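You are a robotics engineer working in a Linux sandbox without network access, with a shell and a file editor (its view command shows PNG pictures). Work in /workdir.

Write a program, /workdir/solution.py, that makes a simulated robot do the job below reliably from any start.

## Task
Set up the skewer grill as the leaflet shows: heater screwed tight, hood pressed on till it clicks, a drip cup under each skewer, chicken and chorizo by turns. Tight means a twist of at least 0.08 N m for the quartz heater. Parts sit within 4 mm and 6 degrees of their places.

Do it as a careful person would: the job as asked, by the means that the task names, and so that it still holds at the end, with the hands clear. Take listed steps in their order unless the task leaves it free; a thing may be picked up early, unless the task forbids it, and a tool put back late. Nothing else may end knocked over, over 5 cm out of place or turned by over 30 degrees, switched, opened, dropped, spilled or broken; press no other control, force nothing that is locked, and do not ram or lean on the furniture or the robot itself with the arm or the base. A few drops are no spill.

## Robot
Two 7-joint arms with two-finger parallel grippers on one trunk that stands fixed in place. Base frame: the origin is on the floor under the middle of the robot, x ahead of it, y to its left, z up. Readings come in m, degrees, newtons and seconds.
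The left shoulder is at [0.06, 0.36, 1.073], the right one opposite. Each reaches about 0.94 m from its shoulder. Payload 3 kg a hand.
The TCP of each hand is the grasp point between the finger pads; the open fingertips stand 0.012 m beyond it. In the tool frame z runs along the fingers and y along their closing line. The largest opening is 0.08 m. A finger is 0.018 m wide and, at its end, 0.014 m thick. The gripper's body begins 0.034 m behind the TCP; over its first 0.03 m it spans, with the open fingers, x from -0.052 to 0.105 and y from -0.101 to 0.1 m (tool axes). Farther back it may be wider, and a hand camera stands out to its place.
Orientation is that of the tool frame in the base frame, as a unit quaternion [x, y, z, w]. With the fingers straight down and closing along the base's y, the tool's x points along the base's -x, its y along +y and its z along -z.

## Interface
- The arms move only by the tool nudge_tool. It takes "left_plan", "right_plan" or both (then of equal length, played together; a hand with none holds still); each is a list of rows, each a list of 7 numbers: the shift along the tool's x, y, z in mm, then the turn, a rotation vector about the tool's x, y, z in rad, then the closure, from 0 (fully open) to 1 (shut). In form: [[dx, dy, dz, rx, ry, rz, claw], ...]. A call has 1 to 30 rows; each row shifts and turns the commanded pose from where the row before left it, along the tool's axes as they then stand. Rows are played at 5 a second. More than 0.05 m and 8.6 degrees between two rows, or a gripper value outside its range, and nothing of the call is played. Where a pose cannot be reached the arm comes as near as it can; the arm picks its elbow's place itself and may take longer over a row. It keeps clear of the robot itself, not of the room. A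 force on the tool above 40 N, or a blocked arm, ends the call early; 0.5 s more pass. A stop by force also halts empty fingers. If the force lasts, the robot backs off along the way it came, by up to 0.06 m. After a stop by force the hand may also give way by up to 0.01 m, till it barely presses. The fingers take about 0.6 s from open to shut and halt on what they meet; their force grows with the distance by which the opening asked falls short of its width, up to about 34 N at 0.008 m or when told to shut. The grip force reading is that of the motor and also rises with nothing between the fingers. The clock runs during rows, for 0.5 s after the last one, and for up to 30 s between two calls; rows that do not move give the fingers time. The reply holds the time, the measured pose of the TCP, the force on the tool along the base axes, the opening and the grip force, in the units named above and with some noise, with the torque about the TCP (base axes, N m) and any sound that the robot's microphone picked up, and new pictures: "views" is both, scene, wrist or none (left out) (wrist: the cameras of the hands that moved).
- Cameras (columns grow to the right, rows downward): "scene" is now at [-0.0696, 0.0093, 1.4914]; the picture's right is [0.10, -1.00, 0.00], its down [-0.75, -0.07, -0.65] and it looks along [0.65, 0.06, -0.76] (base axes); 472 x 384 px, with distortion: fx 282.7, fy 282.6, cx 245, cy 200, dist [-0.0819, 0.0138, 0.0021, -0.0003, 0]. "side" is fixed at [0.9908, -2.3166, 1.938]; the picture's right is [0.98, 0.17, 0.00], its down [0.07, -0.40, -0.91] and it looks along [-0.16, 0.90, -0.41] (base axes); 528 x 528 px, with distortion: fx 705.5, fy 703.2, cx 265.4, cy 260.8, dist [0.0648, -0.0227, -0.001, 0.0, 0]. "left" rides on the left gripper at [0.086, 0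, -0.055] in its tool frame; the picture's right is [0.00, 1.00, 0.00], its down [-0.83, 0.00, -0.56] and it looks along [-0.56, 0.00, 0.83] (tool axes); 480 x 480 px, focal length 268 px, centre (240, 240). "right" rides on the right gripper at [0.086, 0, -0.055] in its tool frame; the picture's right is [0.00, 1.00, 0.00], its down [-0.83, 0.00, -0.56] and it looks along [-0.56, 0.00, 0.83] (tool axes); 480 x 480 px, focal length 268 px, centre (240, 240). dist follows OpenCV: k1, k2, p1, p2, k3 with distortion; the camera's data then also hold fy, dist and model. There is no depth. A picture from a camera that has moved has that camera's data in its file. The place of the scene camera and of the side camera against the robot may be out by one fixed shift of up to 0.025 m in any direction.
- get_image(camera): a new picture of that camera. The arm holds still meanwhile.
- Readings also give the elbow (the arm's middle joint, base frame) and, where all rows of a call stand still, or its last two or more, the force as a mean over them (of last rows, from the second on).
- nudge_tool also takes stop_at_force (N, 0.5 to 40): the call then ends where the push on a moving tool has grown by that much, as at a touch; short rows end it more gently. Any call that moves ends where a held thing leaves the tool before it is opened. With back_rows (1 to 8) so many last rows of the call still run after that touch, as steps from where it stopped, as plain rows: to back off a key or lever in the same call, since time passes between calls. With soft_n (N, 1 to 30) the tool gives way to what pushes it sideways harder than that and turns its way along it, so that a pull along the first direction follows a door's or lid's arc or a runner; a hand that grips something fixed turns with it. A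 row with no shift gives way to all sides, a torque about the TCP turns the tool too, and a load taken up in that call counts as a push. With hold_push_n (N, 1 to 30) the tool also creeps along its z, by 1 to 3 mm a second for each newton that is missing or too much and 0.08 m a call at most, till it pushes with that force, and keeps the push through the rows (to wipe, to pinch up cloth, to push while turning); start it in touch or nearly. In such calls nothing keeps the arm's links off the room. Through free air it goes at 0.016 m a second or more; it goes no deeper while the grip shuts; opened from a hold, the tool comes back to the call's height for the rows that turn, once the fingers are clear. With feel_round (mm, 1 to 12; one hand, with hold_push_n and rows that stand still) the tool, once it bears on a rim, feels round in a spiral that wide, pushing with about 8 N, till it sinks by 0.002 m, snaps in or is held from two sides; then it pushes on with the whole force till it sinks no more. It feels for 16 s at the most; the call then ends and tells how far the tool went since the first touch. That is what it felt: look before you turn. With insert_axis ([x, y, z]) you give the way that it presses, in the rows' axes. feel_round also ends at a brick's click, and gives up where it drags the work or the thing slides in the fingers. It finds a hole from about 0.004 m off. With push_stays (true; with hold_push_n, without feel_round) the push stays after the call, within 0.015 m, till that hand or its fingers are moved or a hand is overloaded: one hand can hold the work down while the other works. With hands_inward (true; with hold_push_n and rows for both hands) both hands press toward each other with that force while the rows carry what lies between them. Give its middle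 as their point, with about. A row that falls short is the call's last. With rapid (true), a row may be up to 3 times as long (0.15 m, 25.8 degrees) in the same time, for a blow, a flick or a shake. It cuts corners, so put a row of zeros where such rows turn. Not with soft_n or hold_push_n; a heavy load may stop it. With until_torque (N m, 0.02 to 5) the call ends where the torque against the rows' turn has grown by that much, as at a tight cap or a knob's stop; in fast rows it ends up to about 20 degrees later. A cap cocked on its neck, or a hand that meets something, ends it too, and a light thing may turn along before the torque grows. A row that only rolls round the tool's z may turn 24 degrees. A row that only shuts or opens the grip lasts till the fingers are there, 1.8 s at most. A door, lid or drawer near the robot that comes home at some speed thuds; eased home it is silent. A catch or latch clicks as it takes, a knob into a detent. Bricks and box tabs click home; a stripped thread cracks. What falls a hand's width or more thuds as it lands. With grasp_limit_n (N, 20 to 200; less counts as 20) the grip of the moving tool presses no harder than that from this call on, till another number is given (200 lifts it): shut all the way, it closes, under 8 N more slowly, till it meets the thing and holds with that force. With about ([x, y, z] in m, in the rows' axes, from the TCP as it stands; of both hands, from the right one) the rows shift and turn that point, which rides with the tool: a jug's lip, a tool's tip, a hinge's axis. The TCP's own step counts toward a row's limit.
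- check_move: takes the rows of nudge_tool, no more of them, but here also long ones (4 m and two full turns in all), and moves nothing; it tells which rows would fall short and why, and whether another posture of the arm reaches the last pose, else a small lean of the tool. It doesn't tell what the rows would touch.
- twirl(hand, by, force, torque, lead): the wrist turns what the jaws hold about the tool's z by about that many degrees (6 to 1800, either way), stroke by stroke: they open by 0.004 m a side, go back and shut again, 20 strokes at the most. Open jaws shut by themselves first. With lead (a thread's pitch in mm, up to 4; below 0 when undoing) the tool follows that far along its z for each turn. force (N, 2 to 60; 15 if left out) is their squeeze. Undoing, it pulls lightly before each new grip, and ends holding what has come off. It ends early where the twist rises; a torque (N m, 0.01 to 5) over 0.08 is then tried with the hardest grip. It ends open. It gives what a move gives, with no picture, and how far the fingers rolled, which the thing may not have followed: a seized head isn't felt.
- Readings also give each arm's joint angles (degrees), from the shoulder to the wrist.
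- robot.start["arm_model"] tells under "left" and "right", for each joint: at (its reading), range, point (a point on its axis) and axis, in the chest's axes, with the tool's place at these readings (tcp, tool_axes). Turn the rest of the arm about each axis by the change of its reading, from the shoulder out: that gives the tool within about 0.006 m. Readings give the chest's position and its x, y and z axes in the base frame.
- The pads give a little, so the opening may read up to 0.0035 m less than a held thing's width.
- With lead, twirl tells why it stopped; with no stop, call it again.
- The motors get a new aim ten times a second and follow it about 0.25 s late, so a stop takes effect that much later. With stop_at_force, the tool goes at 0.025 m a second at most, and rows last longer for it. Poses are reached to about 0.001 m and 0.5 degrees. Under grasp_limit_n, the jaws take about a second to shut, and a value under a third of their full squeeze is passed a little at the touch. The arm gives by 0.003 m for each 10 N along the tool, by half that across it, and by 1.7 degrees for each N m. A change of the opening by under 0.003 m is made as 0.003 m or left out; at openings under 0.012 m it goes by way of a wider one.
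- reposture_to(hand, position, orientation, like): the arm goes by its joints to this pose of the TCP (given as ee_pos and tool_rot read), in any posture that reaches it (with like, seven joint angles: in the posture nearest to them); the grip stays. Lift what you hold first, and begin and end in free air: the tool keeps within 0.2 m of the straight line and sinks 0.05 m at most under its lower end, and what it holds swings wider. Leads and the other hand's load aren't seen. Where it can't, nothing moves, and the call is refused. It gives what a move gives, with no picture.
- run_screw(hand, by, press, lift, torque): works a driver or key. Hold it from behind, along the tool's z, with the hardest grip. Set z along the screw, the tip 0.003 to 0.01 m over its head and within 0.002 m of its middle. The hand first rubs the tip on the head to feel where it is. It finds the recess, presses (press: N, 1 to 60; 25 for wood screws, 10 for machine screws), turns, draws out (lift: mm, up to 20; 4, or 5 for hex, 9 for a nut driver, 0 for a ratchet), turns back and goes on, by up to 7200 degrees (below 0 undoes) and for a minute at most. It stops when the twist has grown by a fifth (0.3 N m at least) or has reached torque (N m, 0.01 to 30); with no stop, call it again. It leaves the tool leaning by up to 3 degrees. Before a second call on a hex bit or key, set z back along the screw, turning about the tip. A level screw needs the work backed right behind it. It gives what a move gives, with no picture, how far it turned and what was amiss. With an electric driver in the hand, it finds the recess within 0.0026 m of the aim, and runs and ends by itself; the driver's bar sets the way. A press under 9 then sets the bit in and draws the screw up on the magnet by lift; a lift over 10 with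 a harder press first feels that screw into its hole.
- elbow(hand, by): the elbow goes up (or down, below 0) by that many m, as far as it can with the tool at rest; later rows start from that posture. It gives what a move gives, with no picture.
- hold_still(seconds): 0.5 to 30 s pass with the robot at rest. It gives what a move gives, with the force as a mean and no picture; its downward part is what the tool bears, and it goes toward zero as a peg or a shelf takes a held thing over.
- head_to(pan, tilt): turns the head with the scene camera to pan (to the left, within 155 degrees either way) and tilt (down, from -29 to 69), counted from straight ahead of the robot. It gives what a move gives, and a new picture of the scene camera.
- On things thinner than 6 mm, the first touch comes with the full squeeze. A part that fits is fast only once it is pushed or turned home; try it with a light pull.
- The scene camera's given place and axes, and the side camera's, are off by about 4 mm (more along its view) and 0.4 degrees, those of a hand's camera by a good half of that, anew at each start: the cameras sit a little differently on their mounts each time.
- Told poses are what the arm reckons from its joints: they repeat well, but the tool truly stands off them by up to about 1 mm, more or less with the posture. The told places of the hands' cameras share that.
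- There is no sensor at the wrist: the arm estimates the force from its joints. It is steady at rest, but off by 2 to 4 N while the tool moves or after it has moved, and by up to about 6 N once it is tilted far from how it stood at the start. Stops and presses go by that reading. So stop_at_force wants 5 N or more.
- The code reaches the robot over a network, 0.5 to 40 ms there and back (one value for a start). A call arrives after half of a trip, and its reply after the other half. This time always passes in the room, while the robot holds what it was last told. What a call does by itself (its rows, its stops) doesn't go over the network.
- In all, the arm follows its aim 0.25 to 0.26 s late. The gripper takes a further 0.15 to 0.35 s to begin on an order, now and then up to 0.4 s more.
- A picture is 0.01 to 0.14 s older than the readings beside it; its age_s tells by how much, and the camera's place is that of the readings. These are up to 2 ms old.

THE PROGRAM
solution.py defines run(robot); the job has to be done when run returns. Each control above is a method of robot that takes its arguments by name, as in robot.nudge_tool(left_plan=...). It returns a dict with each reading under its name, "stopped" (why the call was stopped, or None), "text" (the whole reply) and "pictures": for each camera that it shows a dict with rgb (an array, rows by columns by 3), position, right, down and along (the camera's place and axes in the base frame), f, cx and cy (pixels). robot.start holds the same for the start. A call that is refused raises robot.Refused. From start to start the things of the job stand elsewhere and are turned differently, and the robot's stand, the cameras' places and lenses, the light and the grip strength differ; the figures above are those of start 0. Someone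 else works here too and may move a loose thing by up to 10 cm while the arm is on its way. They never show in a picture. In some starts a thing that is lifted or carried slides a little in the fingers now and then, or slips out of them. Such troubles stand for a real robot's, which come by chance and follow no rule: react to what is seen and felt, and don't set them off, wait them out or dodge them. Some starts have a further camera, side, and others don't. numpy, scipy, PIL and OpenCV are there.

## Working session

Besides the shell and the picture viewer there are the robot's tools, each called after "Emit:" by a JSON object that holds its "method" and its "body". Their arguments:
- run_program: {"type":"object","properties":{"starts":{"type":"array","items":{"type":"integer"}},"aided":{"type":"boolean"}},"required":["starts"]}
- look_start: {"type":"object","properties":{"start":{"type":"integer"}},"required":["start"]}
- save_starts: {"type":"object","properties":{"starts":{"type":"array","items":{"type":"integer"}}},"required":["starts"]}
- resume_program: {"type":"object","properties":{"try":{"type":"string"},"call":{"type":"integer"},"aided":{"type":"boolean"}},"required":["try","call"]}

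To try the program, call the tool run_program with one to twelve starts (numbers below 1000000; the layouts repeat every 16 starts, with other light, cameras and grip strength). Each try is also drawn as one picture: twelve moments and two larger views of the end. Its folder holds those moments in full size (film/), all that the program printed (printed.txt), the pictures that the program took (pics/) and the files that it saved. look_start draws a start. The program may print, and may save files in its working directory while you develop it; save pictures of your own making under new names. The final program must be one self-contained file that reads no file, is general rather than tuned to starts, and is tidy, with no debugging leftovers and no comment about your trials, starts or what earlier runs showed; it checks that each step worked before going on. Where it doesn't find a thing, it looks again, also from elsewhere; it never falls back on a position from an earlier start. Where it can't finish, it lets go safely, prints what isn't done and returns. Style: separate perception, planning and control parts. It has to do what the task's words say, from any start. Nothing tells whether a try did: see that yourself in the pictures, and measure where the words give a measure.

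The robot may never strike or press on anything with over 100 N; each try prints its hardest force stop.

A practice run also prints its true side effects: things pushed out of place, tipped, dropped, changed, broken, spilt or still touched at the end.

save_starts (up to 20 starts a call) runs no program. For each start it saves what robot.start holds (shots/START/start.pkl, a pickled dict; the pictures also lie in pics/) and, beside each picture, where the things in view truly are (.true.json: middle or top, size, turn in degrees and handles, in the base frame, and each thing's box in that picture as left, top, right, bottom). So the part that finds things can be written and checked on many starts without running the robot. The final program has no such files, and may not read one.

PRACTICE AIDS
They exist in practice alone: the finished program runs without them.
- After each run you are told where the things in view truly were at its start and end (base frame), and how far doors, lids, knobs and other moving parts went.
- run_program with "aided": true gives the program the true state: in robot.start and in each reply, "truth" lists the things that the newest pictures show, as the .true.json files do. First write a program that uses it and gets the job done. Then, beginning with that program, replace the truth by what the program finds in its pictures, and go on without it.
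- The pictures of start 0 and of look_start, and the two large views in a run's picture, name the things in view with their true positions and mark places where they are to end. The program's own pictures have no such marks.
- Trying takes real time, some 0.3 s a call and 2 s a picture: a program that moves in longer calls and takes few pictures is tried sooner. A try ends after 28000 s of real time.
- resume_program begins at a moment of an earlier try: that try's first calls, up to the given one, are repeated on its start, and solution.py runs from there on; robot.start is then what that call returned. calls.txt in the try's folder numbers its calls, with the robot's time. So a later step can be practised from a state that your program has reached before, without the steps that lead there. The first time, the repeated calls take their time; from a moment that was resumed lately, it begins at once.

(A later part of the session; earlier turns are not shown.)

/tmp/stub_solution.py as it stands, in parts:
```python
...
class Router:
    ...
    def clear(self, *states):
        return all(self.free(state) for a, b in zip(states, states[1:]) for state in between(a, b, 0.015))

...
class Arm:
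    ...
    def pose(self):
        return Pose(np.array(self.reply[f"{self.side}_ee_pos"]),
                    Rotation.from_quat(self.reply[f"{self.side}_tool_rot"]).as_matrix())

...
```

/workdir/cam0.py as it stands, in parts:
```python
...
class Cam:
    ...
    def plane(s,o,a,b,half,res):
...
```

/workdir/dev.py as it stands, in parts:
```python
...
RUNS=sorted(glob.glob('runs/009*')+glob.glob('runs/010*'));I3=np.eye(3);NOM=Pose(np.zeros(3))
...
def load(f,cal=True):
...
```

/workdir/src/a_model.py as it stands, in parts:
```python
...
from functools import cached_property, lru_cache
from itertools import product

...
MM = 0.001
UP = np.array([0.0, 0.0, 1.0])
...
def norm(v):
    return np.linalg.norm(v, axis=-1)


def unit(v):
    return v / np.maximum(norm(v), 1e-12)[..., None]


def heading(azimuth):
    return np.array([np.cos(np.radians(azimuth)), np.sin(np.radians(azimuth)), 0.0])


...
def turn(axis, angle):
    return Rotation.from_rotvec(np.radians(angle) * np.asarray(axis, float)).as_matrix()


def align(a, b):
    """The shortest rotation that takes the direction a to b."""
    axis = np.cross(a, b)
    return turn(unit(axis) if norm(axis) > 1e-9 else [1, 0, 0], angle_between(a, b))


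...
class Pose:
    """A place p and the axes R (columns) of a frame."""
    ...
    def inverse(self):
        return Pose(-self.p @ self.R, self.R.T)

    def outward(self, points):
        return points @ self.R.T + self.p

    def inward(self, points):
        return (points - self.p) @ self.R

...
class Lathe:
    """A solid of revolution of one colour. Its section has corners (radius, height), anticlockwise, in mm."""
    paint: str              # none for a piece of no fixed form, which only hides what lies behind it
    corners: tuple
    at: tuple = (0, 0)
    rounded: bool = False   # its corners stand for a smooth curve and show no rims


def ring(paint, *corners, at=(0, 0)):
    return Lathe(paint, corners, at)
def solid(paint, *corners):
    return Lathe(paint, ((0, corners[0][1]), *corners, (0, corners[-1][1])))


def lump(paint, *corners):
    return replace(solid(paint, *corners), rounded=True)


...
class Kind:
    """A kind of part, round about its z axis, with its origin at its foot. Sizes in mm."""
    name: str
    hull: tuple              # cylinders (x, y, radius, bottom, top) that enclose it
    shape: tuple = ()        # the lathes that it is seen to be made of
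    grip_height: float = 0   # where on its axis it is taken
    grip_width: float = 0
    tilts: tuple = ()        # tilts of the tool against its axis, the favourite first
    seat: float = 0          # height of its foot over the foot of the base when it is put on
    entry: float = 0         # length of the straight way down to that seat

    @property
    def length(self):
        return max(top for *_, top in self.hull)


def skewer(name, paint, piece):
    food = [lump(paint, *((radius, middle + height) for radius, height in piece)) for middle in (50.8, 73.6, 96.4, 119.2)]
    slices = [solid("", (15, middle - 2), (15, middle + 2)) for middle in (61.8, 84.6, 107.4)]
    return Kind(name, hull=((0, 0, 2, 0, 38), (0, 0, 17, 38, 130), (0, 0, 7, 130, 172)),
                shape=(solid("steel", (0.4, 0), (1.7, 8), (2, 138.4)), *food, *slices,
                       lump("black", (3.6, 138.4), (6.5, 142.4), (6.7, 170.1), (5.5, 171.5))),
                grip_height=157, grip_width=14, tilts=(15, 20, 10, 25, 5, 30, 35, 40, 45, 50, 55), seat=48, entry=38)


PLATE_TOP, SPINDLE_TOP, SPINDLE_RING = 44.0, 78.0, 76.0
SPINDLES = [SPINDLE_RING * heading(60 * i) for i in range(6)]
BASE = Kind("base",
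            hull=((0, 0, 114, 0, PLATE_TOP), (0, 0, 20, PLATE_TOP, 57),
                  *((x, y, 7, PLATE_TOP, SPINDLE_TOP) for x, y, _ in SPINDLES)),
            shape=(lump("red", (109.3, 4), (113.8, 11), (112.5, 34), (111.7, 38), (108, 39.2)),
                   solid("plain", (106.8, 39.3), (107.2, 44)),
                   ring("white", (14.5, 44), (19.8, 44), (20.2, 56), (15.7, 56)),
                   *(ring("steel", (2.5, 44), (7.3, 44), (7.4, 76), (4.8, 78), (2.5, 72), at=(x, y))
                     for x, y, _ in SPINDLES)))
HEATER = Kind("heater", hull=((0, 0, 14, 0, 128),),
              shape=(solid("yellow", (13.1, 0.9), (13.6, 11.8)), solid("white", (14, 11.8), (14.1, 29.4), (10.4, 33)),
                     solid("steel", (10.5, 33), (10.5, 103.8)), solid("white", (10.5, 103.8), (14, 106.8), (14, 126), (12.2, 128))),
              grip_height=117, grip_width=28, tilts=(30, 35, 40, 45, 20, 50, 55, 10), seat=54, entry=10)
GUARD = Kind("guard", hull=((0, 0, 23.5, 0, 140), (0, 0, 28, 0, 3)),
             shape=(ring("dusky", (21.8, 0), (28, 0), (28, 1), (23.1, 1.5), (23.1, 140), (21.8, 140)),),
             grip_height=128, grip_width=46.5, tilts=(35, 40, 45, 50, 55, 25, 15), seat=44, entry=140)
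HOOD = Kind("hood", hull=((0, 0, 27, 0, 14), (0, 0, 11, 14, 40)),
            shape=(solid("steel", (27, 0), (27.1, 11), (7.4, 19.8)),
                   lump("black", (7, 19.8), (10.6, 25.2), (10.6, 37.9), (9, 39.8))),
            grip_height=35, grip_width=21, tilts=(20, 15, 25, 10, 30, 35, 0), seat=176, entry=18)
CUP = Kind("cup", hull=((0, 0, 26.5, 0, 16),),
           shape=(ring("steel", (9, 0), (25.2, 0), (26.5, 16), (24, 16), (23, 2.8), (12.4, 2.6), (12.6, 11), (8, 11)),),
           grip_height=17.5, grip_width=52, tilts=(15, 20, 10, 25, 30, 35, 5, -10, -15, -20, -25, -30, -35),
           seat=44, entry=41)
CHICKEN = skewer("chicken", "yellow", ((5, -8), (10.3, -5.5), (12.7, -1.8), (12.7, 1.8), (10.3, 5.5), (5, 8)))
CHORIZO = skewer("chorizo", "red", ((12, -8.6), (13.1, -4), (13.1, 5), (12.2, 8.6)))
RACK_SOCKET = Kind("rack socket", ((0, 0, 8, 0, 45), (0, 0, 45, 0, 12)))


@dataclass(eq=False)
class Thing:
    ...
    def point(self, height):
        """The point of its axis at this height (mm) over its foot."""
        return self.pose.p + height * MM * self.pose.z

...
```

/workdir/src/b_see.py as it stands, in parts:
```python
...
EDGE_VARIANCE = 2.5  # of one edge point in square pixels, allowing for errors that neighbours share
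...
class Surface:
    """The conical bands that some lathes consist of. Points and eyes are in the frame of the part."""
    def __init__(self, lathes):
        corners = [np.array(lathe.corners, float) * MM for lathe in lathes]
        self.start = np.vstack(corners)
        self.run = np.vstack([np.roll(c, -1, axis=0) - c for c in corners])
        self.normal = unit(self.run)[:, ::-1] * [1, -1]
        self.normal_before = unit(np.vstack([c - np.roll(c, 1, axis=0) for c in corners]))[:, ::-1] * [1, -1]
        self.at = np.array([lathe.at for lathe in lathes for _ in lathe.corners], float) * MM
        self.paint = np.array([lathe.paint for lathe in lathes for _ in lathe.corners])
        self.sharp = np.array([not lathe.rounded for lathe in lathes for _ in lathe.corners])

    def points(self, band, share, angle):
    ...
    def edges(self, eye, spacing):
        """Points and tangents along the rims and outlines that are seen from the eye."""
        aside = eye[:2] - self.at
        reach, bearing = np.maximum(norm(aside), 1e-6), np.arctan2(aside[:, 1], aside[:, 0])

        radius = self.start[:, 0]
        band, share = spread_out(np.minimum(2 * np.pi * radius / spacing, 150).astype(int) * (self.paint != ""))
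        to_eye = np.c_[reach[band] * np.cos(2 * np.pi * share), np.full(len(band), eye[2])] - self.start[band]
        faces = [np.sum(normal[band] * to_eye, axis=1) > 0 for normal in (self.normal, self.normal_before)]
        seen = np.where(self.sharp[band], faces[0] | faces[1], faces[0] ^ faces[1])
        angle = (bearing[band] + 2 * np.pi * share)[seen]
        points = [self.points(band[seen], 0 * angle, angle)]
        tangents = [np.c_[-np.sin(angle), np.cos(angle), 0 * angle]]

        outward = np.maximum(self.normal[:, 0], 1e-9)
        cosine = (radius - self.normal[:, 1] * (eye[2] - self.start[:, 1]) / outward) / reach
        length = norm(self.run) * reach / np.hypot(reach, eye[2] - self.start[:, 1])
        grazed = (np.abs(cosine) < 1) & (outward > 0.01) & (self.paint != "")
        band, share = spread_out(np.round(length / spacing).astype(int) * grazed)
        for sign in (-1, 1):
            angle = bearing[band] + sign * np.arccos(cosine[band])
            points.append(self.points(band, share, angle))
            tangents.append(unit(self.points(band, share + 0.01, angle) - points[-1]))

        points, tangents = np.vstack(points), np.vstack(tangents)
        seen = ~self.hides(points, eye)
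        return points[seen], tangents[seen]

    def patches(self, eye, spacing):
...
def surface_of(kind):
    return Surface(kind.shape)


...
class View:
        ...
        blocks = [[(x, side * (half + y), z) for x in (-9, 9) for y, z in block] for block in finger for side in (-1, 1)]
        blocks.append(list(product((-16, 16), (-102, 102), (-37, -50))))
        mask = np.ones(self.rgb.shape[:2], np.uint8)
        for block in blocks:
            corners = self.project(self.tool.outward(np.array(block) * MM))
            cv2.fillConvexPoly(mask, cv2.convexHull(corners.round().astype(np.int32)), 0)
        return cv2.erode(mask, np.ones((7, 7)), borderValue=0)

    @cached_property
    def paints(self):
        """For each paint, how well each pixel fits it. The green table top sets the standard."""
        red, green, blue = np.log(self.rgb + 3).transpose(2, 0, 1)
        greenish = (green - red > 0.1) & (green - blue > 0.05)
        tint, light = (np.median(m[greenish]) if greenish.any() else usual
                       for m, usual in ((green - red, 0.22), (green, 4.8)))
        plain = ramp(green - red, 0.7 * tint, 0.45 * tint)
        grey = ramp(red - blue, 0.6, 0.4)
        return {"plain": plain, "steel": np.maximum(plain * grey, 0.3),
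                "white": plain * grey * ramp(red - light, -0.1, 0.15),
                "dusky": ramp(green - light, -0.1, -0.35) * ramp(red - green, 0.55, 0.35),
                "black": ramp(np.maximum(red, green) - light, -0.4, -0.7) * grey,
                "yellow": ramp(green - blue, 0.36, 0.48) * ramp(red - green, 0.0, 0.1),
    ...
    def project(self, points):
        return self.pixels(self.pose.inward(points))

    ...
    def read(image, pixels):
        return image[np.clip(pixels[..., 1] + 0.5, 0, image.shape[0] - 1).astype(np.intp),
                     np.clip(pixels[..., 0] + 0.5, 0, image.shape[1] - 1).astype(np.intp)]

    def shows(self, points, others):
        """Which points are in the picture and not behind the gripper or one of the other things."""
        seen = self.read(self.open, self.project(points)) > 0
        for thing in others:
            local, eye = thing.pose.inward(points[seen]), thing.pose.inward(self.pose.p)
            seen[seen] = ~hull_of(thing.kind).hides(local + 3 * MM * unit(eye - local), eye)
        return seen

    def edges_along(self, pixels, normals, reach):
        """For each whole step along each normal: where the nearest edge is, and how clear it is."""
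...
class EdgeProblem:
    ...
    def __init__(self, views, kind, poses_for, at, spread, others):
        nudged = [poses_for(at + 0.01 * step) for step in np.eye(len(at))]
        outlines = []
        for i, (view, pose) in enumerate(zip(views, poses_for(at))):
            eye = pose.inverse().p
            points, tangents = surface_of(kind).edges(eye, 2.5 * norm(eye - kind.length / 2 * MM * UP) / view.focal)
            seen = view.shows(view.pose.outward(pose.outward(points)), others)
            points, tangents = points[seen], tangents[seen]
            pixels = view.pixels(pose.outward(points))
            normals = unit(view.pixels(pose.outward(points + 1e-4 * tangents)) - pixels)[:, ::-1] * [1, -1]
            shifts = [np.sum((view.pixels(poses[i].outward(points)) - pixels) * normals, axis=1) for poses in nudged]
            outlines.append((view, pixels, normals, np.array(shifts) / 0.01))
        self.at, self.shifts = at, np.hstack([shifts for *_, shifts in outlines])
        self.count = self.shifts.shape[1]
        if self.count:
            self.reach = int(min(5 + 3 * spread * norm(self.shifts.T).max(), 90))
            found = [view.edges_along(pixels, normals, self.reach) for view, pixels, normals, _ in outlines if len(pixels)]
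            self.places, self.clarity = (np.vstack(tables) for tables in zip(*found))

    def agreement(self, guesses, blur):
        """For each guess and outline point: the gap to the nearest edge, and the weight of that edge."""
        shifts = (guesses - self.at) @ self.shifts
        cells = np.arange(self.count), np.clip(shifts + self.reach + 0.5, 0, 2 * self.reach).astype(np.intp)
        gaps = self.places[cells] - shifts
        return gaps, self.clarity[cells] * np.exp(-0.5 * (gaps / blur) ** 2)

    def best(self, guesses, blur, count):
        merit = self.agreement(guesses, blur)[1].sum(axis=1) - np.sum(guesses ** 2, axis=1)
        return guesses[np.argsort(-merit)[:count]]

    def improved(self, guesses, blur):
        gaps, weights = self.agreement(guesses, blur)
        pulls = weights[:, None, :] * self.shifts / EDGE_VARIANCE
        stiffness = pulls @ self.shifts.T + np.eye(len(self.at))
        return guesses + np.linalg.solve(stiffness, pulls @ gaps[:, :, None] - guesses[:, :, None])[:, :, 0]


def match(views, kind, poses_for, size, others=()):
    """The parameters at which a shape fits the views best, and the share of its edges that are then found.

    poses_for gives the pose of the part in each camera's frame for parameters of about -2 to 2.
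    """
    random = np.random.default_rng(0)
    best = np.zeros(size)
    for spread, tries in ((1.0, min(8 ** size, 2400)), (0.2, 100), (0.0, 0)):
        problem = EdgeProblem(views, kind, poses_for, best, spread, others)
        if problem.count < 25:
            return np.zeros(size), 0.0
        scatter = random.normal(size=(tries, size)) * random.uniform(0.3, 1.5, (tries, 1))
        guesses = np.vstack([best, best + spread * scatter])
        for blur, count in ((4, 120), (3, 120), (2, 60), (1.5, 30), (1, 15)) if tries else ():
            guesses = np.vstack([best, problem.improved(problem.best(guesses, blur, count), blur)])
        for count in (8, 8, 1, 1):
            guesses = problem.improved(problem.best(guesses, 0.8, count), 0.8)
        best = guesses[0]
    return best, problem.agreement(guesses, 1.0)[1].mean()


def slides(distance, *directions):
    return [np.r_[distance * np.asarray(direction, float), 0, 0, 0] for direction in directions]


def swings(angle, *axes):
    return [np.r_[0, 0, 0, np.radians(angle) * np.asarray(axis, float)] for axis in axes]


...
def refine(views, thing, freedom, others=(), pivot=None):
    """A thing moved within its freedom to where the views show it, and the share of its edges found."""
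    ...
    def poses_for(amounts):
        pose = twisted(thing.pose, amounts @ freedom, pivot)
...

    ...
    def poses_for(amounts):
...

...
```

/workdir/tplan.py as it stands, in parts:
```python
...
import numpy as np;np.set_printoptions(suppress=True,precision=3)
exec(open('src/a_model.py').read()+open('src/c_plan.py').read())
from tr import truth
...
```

```bash
cd /workdir && grep -h "heard" runs/009*/printed.txt runs/010*/printed.txt | cut -c1-22 | tr '\n' ';'; python3 - <<'E'
s=open('src/a_model.py').read()
s=s.replace('''show no rims

''','''show no rims
    slack: float = 0.0      # by how much a real piece may differ from it

''').replace('''def lump(paint, *corners):
    return replace(solid(paint, *corners), rounded=True)''','''def lump(paint, *corners, slack=0.0):
    return replace(solid(paint, *corners), rounded=True, slack=slack)''')
s=s.replace('def skewer(name, paint, piece):','def skewer(name, paint, slack, piece):').replace("for radius, height in piece)) for middle in (50.8","for radius, height in piece), slack=slack)\n            for middle in (50.8")
s=s.replace('"chicken", "yellow", (','"chicken", "yellow", 1.2, (').replace('"chorizo", "red", (','"chorizo", "red", 0.5, (')
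s=s.replace('''    grip_height: float = 0 ''','''    marks: tuple = ()        # points (paint, x, y, z) that show this paint from all sides
    rests: tuple = ()        # leans at which it comes to rest when it has fallen over
    grip_height: float = 0 ''')
s=s.replace('''                grip_height=157''','''                marks=((paint, 0, 0, 119), ("black", 0, 0, 156), (paint, 0, 0, 51)), rests=(86, 90, 94),
                grip_height=157''')
s=s.replace('''for x, y, _ in SPINDLES)))
HEATER''','''for x, y, _ in SPINDLES)),
            marks=tuple(("plain", 1.2 * x, 1.2 * y, PLATE_TOP) for x, y, _ in SPINDLES))
HEATER''')
s=s.replace('''              grip_height=117''','''              marks=(("white", 0, 0, 20), ("white", 0, 0, 117), ("plain", 0, 0, 68)), rests=(90,),
              grip_height=117''')
s=s.replace('''             grip_height=128''','''             marks=(("dusky", 0, 0, 70), ("dusky", 0, 0, 10), ("dusky", 0, 0, 130)), rests=(92,),
             grip_height=128''')
s=s.replace('''            grip_height=35''','''            marks=(("black", 0, 0, 31), ("plain", 0, 0, 14)), rests=(121, 180),
            grip_height=35''')
s=s.replace('''           grip_height=17.5''','''           marks=tuple(("plain", *17 * heading(angle)[:2], 13) for angle in (0, 90, 180, 270)), rests=(180, 86),
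           grip_height=17.5''')
s=s.replace('''(0, 0, 45, 0, 12)))
''','''(0, 0, 45, 0, 12)))
UNKNOWN = Kind("unknown thing", ((0, 0, 12, 0, 280),))
RACK_FLOOR = 14.0   # height of the tip of a skewer that stands in the rack
''')
open('src/a_model.py','w').write(s)

s=open('src/b_see.py').read()
s=s.replace('''        self.at = np.array([lathe.at for lathe in lathes for _ in lathe.corners], float) * MM
        self.paint = np.array([lathe.paint for lathe in lathes for _ in lathe.corners])
        self.sharp = np.array([not lathe.rounded for lathe in lathes for _ in lathe.corners])
''','''        owners = [lathe for lathe in lathes for _ in lathe.corners]
        self.at = np.array([lathe.at for lathe in owners]) * MM
        self.slack = np.array([lathe.slack for lathe in owners]) * MM
        self.paint = np.array([lathe.paint for lathe in owners])
        self.sharp = np.array([not lathe.rounded for lathe in owners])
''').replace('"""Points and tangents along','"""Points, tangents and slack along')
s=s.replace('''        points = [self.points(band[seen], 0 * angle, angle)]
''','''        bands = [band[seen]]
        points = [self.points(band[seen], 0 * angle, angle)]
''').replace('''            points.append(self.points(band, share, angle))
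''','''            bands.append(band)
            points.append(self.points(band, share, angle))
''').replace("return points[seen], tangents[seen]\n","return points[seen], tangents[seen], self.slack[np.concatenate(bands)][seen]\n")
a=s.index('        for i, (view, pose) in enumerate(zip(views, poses_for(at))):');b=s.index('    def best(self')
s=s[:a]+'''        for i, (view, pose) in enumerate(zip(views, poses_for(at))):
            eye = pose.inverse().p
            pixel_size = norm(eye - kind.length / 2 * MM * UP) / view.focal
            edges = surface_of(kind).edges(eye, 2.5 * pixel_size)
            seen = view.shows(view.pose.outward(pose.outward(edges[0])), others)
            points, tangents, slack = (values[seen] for values in edges)
            pixels = view.pixels(pose.outward(points))
            normals = unit(view.pixels(pose.outward(points + 1e-4 * tangents)) - pixels)[:, ::-1] * [1, -1]
            shifts.append([np.sum((view.pixels(poses[i].outward(points)) - pixels) * normals, axis=1) / 0.01
                           for poses in nudged])
            leeway.append(np.hypot(1, 1.5 * slack / pixel_size))
            outlines.append((view, pixels, normals))
        self.at, self.shifts, self.leeway = at, np.hstack(shifts), np.concatenate(leeway)
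        self.count = len(self.leeway)
        if self.count:
            self.reach = int(min(5 + 3 * spread * norm(self.shifts.T).max(), 90))
            found = [view.edges_along(pixels, normals, self.reach) for view, pixels, normals in outlines if len(pixels)]
            self.places, self.clarity = (np.vstack(tables) for tables in zip(*found))

    def agreement(self, guesses, blur):
        """For each guess and outline point: the gap to the nearest edge, and the weight of that edge."""
        shifts = (guesses - self.at) @ self.shifts
        cells = np.arange(self.count), np.clip(shifts + self.reach + 0.5, 0, 2 * self.reach).astype(np.intp)
        gaps = self.places[cells] - shifts
        return gaps, self.clarity[cells] * np.exp(-0.5 * (gaps / (blur * self.leeway)) ** 2) / self.leeway

'''+s[b:]
s=s.replace("        outlines = []\n","        outlines, shifts, leeway = [], [], []\n").replace("self.shifts / EDGE_VARIANCE","self.shifts / (EDGE_VARIANCE * self.leeway ** 2)")
s=s.replace("problem.agreement(guesses, 1.0)[1].mean()","problem.agreement(guesses, 1.0)[1].sum() / np.sum(1 / problem.leeway)")
s=s.replace('''    @cached_property
    def grain''','''    @cached_property
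    def paints_near(self):
        return {paint: cv2.dilate(cv2.blur(fit, (3, 3)), np.ones((7, 7))) for paint, fit in self.paints.items()}

    @cached_property
    def grain''')
open('src/b_see.py','w').write(s)
E
cat > src/b_find.py <<'E'


SURE = 0.42   # the certainty from which a thing counts as seen


def paint_fit(views, thing, others=()):
    """How well the views show the paints of a thing, from 0 to 1."""
    paints, fits = [], []
    for view in views:
        points, paint = surface_of(thing.kind).patches(thing.pose.inward(view.pose.p), 4 * MM)
        points = thing.pose.outward(points)
        seen = view.shows(points, others)
        paints += list(paint[seen])
        fits += [view.read(view.paints[name], pixel) for name, pixel in zip(paint[seen], view.project(points[seen]))]
    paints, fits = np.array(paints), np.array(fits)
    telling = set(paints) - {"steel"} or set(paints)
    return np.mean([fits[paints == name].mean() for name in telling]) if telling else 0.0


def locate(views, thing, freedom, others=(), pivot=None):
    """A thing moved to where the views show it, and how certain it is that it is there."""
    found, support = refine(views, thing, freedom, others, thing.middle if pivot is None else pivot)
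    return found, support * min(1.0, 0.4 + paint_fit(views, found, others))


def workspace_grid(step):
    """Places (x, y) ahead of the robot, a little farther than it can reach."""
    return np.stack(np.meshgrid(np.arange(0.4, 1.12, step), np.arange(-0.7, 0.7, step), indexing="ij"), axis=-1)


def shows_paint(views, paint, points):
    """Which points are seen at least twice, and mostly in this paint."""
    count, fit = 0, 0.0
    for view in views:
        pixels = view.project(points)
        seen = view.read(view.open, pixels)
        count, fit = count + seen, fit + seen * view.read(view.paints_near[paint], pixels)
    return (count >= min(2, len(views))) & (fit >= 0.6 * count)


def candidates(views, kind, places, floors, leans):
    """Feet and axes of the poses, resting on one of these heights, in which a kind shows its marks."""
    (first_paint, *first), *rest = kind.marks
    corners = surface_of(kind).start
    anchors_at = {}
    feet, axes = [np.zeros((0, 3))], [np.zeros((0, 3))]
    for floor, lean in product(floors, leans):
        sine, cosine = np.sin(np.radians(lean)), np.cos(np.radians(lean))
        count = 1 + int(sine * max(kind.length, 60) / 2)
        turns = np.array([turn(UP, 360 * i / count) @ turn([0, 1, 0], lean) for i in range(count)])
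        height = round(floor + np.max(corners @ [sine, -cosine]) + (turns[0] @ first)[2] * MM, 3)
        if height not in anchors_at:
            anchors = np.c_[places, np.full(len(places), height)]
            anchors_at[height] = anchors[shows_paint(views, first_paint, anchors)]
        foot = (anchors_at[height][:, None] - turns @ first * MM).reshape(-1, 3)
        which = np.arange(len(foot)) % count
        for paint, *point in rest:
            keep = shows_paint(views, paint, foot + (turns @ point)[which] * MM)
            foot, which = foot[keep], which[keep]
        feet.append(foot)
        axes.append(turns[which, :, 2])
    return np.vstack(feet), np.vstack(axes)


@lru_cache(maxsize=None)
def sketch(kind, slope, distance, detail):
    """Edges and patches of the round part of a kind, for an eye in its x-z plane."""
    surface = Surface([lathe for lathe in kind.shape if not any(lathe.at)])
    eye = kind.length / 2 * MM * UP + distance * np.array([np.cos(slope), 0, np.sin(slope)])
    spacing = (kind.length + 4 * max(radius for _, _, radius, *_ in kind.hull)) * MM / detail
    return (*surface.edges(eye, spacing)[:2], *surface.patches(eye, 1.5 * spacing))


def likeness(views, kind, feet, axes, detail):
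    """A quick measure of how much the views look like a kind in each of many poses."""
    sums, counts = np.zeros((2, len(feet))), np.zeros((2, len(feet)))
    for view in views:
        to_eye = view.pose.p - feet - kind.length / 2 * MM * axes
        slope = np.arcsin(np.clip(np.sum(unit(to_eye) * axes, axis=1), -1, 1))
        aside = unit(np.cross(axes, to_eye))
        frames = (np.stack([np.cross(aside, axes), aside, axes], axis=1) @ view.pose.R).astype(np.float32)
        origins = view.pose.inward(feet)[:, None].astype(np.float32)
        inside = view.read(view.open, view.project(view.pose.p - to_eye)) > 0
        aspects = np.round(slope / 0.15) + 1j * np.round(np.log(norm(to_eye)) / 0.3)
        for aspect in np.unique(aspects[inside]):
            edges, tangents, patches, paints = sketch(kind, 0.15 * aspect.real, np.exp(0.3 * aspect.imag), detail)
            members = np.flatnonzero(inside & (aspects == aspect))
            for group in np.array_split(members, 1 + len(members) // 4000):
                on_edges, ahead, on_patches = (view.pixels(points @ frames[group] + origins[group])
                                               for points in (edges, edges + MM * tangents, patches))
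                along = (unit(ahead - on_edges) @ [1, -1j]) ** 2
                fits = np.zeros(on_patches.shape[:2])
                for paint in set(paints):
                    fits[:, paints == paint] = view.read(view.paints[paint], on_patches[:, paints == paint])
                for row, pixels, values in ((0, on_edges, -(view.read(view.grain, on_edges) * along).real),
                                            (1, on_patches, fits)):
                    seen = view.read(view.open, pixels)
                    sums[row, group] += (seen * values).sum(axis=1) / max(seen.shape[1], 1)
                    counts[row, group] += seen.sum(axis=1) / max(seen.shape[1], 1)
    return [1.0, 0.3] @ (sums / (counts + 0.5))


def overlap(a, b):
    """Whether two things would stand in each other."""
    samples = np.array([a.point(a.kind.length * share) for share in (0.2, 0.35, 0.5, 0.65, 0.8)])
    x, y, z = b.pose.inward(samples).T / MM
    return any(np.any((np.hypot(x - cx, y - cy) < radius + 2) & (z > bottom) & (z < top))
               for cx, cy, radius, bottom, top in b.kind.hull)


def find(views, kind, count, places, floors, leans, freedom, known):
    """Up to so many things of a kind, other than the known things, the most certain first."""
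    feet, axes = candidates(views, kind, places, floors, leans)
    for detail, keep in ((14, 6000), (40, 1500)):
        order = np.argsort(-likeness(views, kind, feet, axes, detail))[:keep]
        feet, axes = feet[order], axes[order]
    tried = []
    while len(feet) and len(tried) < count + 4:
        guess = Thing(kind, Pose(feet[0], align(UP, axes[0])))
        apart = norm(feet - guess.pose.p) + norm(feet + kind.length * MM * axes - guess.point(kind.length)) > 0.035
        feet, axes = feet[apart], axes[apart]
        if not any(overlap(guess, other) for other in known):
            yaws = range(0, 60, 10) if kind is BASE else [0]
            starts = [Thing(kind, guess.pose @ Pose(np.zeros(3), turn(UP, yaw))) for yaw in yaws]
            tried.append(max((locate(views, start, freedom, known) for start in starts), key=itemgetter(1)))
    found = []
    for thing, certainty in sorted(tried, key=itemgetter(1), reverse=True):
        DEBUG.append((thing, certainty))
        if certainty >= SURE and not any(overlap(thing, other) for other in (*known, *found)):
            found.append(thing)
    return found[:count]
DEBUG=[]
E
sed -i 's/^from itertools import product/from itertools import product\nfrom operator import itemgetter/' src/a_model.py
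cat > t4.py <<'E'
from dev import *
from multiprocessing import Pool
def one(R):
    V=[load(f'{R}/p{n:03d}*') for n in(13,14,15,16)];T=[];o=R[5:]+'\n'
    for v in V:T+=[t for t in v.T if not any(norm(t.pose.p-u.pose.p)<0.005 for u in T)]
    known=[]
    for k,n in((BASE,1),(CHICKEN,3),(CHORIZO,3),(GUARD,1),(HEATER,1),(HOOD,1),(CUP,6)):
        t0=time.time();DEBUG.clear();sk=k in(CHICKEN,CHORIZO)
        if k is BASE:F=find(V,k,1,workspace_grid(0.008).reshape(-1,2),np.arange(0.6,0.9,0.008),[0],slides(5*MM,*I3)+swings(4,UP),known)
        else:F=find(V,k,n,workspace_grid(0.004).reshape(-1,2),[known[0].pose.p[2]+sk*RACK_FLOOR*MM],[0],slides(3*MM,*I3[:2])+slides(MM,UP)+swings(2 if sk else .3,*I3[:2]),known)
        known+=F
        o+=f'  {k.name} {len(F)}/{n} {time.time()-t0:.1f}s '+' '.join(f'{c:.2f}:{min(norm(t.middle-u.middle) for u in T if u.kind is k)/MM:.0f}' for t,c in DEBUG[:n+1])+';'
    return o
with Pool(2) as p:print('\n'.join(p.map(one,RUNS)))
E
python3 t4.py; python3 t3.py | grep -A4 -E "^ch"
```

```text
   heard snap -0.00250;   heard snap -0.00029;   heard snap -0.00239;   heard snap 0.000200;   heard snap -0.00139;   heard snap 0.000200;   heard snap 0.000200;   heard snap -0.00209;   heard snap -9.99999;   heard snap -0.00109;   heard snap -0.00129;   heard snap -0.00209;   heard  -0.011700000;   heard snap -0.00229;009_start2
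  base 1/1 9.8s 0.65:2 0.65:2;  chicken 2/3 0.4s 0.46:3 0.45:2 0.37:64 0.36:2;  chorizo 3/3 0.5s 0.58:2 0.46:3 0.45:3 0.17:21;  guard 1/1 0.6s 0.77:2 0.77:2;  heater 1/1 1.1s 0.62:2 0.16:174;  hood 1/1 0.5s 0.80:3 0.43:251;  cup 6/6 2.2s 0.76:2 0.75:2 0.74:2 0.69:2 0.64:2 0.58:2 0.24:275;
009_start7
  base 1/1 9.8s 0.68:1 0.68:1;  chicken 3/3 0.3s 0.47:0 0.46:2 0.45:65 0.43:3;  chorizo 2/3 0.3s 0.54:1 0.49:1 0.17:19 0.14:18;  guard 1/1 0.3s 0.67:1 0.21:43;  heater 1/1 0.8s 0.58:0 0.16:151;  hood 1/1 0.4s 0.76:1 0.41:238;  cup 6/6 2.3s 0.66:1 0.62:0 0.62:1 0.57:1 0.55:1 0.55:1 0.28:342;
009_start8
  base 1/1 10.1s 0.58:2 0.58:2;  chicken 3/3 0.4s 0.47:3 0.45:2 0.42:67 0.39:3;  chorizo 2/3 0.4s 0.52:2 0.49:3 0.12:19 0.11:22;  guard 1/1 0.6s 0.70:4 0.68:3;  heater 1/1 1.1s 0.42:3 0.13:90;  hood 1/1 0.5s 0.73:2 0.49:313;  cup 6/6 2.2s 0.69:2 0.65:2 0.59:2 0.59:2 0.52:1 0.51:2 0.30:169;
010_start1
  base 1/1 9.9s 0.65:1 0.65:1;  chicken 3/3 0.3s 0.50:1 0.45:66 0.45:2 0.39:67;  chorizo 2/3 0.3s 0.52:0 0.50:2 0.15:21 0.13:19;  guard 1/1 0.4s 0.70:1 0.69:2;  heater 0/1 0.8s 0.15:65 0.11:101;  hood 1/1 0.3s 0.78:2 0.45:254;  cup 6/6 1.6s 0.72:1 0.64:1 0.64:1 0.59:1 0.58:0 0.57:1 0.25:256;
010_start10
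  base 1/1 9.7s 0.70:1 0.69:1;  chicken 1/3 0.3s 0.46:1 0.41:3 0.36:65 0.15:14;  chorizo 3/3 0.3s 0.61:2 0.49:1 0.47:3 0.16:22;  guard 1/1 0.4s 0.69:3 0.68:2;  heater 1/1 0.7s 0.51:1 0.16:106;  hood 1/1 0.3s 0.77:1 0.41:297;  cup 6/6 1.7s 0.71:0 0.69:1 0.63:1 0.63:1 0.58:1 0.56:1 0.24:158;
010_start11
  base 1/1 11.6s 0.66:1 0.65:1;  chicken 2/3 0.4s 0.47:2 0.43:2 0.38:2 0.32:64;  chorizo 3/3 0.4s 0.54:2 0.45:3 0.45:1 0.16:13;  guard 1/1 0.5s 0.71:1 0.71:2;  heater 0/1 1.2s 0.14:179 0.14:192;  hood 1/1 0.5s 0.79:2 0.46:186;  cup 6/6 1.5s 0.72:1 0.71:1 0.63:1 0.62:1 0.58:1 0.54:1 0.24:255;
010_start12
  base 1/1 9.8s 0.68:1 0.68:1;  chicken 3/3 0.4s 0.47:3 0.46:2 0.45:66 0.37:3;  chorizo 2/3 0.4s 0.52:2 0.48:3 0.13:21 0.13:18;  guard 1/1 0.4s 0.67:3 0.66:1;  heater 1/1 0.7s 0.54:1 0.15:202;  hood 1/1 0.3s 0.74:2 0.40:211;  cup 6/6 1.7s 0.68:2 0.66:1 0.63:1 0.58:1 0.57:1 0.54:2 0.24:413;
010_start13
  base 1/1 9.9s 0.63:3 0.63:3;  chicken 2/3 0.4s 0.46:3 0.44:4 0.40:67 0.37:4;  chorizo 3/3 0.4s 0.54:4 0.48:3 0.46:4 0.16:18;  guard 1/1 0.4s 0.73:2 0.73:1;  heater 1/1 0.7s 0.68:3 0.16:216;  hood 1/1 0.3s 0.83:4 0.45:163;  cup 6/6 1.5s 0.76:3 0.73:3 0.73:3 0.64:3 0.61:3 0.54:3 0.25:407;
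010_start14
  base 1/1 10.4s 0.69:1 0.69:1;  chicken 2/3 0.4s 0.47:1 0.47:2 0.41:66 0.39:3;  chorizo 3/3 0.5s 0.61:2 0.55:0 0.49:3 0.16:22;  guard 1/1 0.5s 0.74:2 0.74:2;  heater 1/1 1.0s 0.61:1 0.13:194;  hood 1/1 0.4s 0.78:2 0.43:292;  cup 6/6 2.1s 0.74:2 0.71:2 0.64:2 0.64:2 0.63:2 0.62:1 0.25:280;
010_start15
  base 1/1 10.0s 0.70:1 0.70:1;  chicken 3/3 0.3s 0.48:1 0.46:2 0.43:2 0.37:61;  chorizo 3/3 0.5s 0.65:1 0.57:2 0.55:1 0.19:21;  guard 1/1 0.4s 0.74:2 0.73:1;  heater 1/1 0.8s 0.69:1 0.16:230;  hood 1/1 0.3s 0.84:2 0.48:344;  cup 6/6 1.6s 0.75:1 0.73:1 0.71:0 0.68:1 0.65:1 0.64:1 0.25:378;
010_start3
  base 1/1 10.9s 0.67:2 0.67:2;  chicken 2/3 0.2s 0.48:1 0.42:2 0.41:3 0.39:64;  chorizo 3/3 0.3s 0.63:1 0.56:2 0.50:2 0.15:14;  guard 1/1 0.3s 0.74:2 0.74:2;  heater 1/1 0.7s 0.54:1 0.12:184;  hood 1/1 0.3s 0.79:2 0.47:216;  cup 6/6 1.6s 0.73:1 0.73:1 0.72:1 0.65:1 0.60:2 0.60:1 0.25:239;
010_start4
  base 1/1 9.9s 0.70:2 0.70:2;  chicken 3/3 0.4s 0.49:2 0.44:2 0.43:1 0.40:65;  chorizo 3/3 0.5s 0.62:2 0.59:3 0.51:1 0.18:22;  guard 1/1 0.5s 0.72:1 0.72:1;  heater 1/1 1.3s 0.60:1 0.15:199;  hood 1/1 0.5s 0.80:1 0.45:320;  cup 6/6 1.9s 0.73:1 0.72:2 0.70:1 0.64:1 0.63:1 0.57:1 0.23:312;
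010_start5
  base 1/1 10.2s 0.65:1 0.65:1;  chicken 1/3 0.3s 0.45:1 0.40:1 0.35:64 0.34:4;  chorizo 3/3 0.3s 0.56:2 0.47:2 0.45:1 0.30:8;  guard 1/1 0.4s 0.71:2 0.70:1;  heater 1/1 0.8s 0.58:1 0.14:308;  hood 1/1 0.3s 0.77:1 0.44:273;  cup 6/6 1.5s 0.72:2 0.70:1 0.66:1 0.62:1 0.60:1 0.54:1 0.26:309;
010_start6
  base 1/1 11.1s 0.67:1 0.67:1;  chicken 3/3 0.3s 0.50:1 0.47:2 0.43:2 0.41:63;  chorizo 3/3 0.3s 0.65:0 0.60:2 0.57:0 0.18:14;  guard 1/1 0.4s 0.74:1 0.74:2;  heater 1/1 0.8s 0.59:1 0.17:180;  hood 1/1 0.4s 0.77:1 0.43:289;  cup 6/6 1.6s 0.73:1 0.72:0 0.72:1 0.64:1 0.61:0 0.58:1 0.24:240;
010_start9
  base 1/1 9.2s 0.64:1 0.64:1;  chicken 3/3 0.3s 0.47:2 0.47:1 0.42:2 0.41:65;  chorizo 3/3 0.4s 0.59:1 0.52:2 0.48:0 0.16:14;  guard 1/1 0.4s 0.63:2 0.63:2;  heater 1/1 0.9s 0.49:1 0.14:158;  hood 1/1 0.3s 0.75:2 0.39:180;  cup 6/6 1.9s 0.66:2 0.64:2 0.64:1 0.57:2 0.53:1 0.53:1 0.27:281;
chicken 45 
 mean [ 0.62 -0.16 -0.26  0.55 -0.03 -0.04  0.37  0.56  0.34 -0.05  0.09  0.55  0.6  -0.2  -0.06 -0.03  0.68] 
 std  [1.44 1.71 0.3  0.04 1.12 1.18 0.4  0.02 1.01 0.87 0.62 0.83 0.09 0.64 0.52 0.4  0.04] 
 max  [7.5  3.91 0.79 0.62 2.87 3.15 1.24 0.61 3.06 2.34 1.78 2.28 0.7  1.46 1.19 0.95 0.75] 
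 minsupp [0.32 0.5  0.38 0.59]
chorizo 45 
 mean [ 0.66 -0.26 -0.18  0.69  0.31 -0.34  0.25  0.7   1.03  0.39  0.19  0.11  0.71 -0.24 -0.23 -0.03  0.72] 
 std  [0.71 0.5  0.22 0.02 0.63 0.51 0.39 0.02 0.59 0.7  0.38 0.37 0.03 0.71 0.7  0.34 0.06] 
 max  [2.02 1.3  0.61 0.73 1.4  1.26 1.35 0.73 2.19 3.05 0.87 0.99 0.76 1.88 2.69 0.77 0.81] 
 minsupp [0.61 0.64 0.65 0.63]
```

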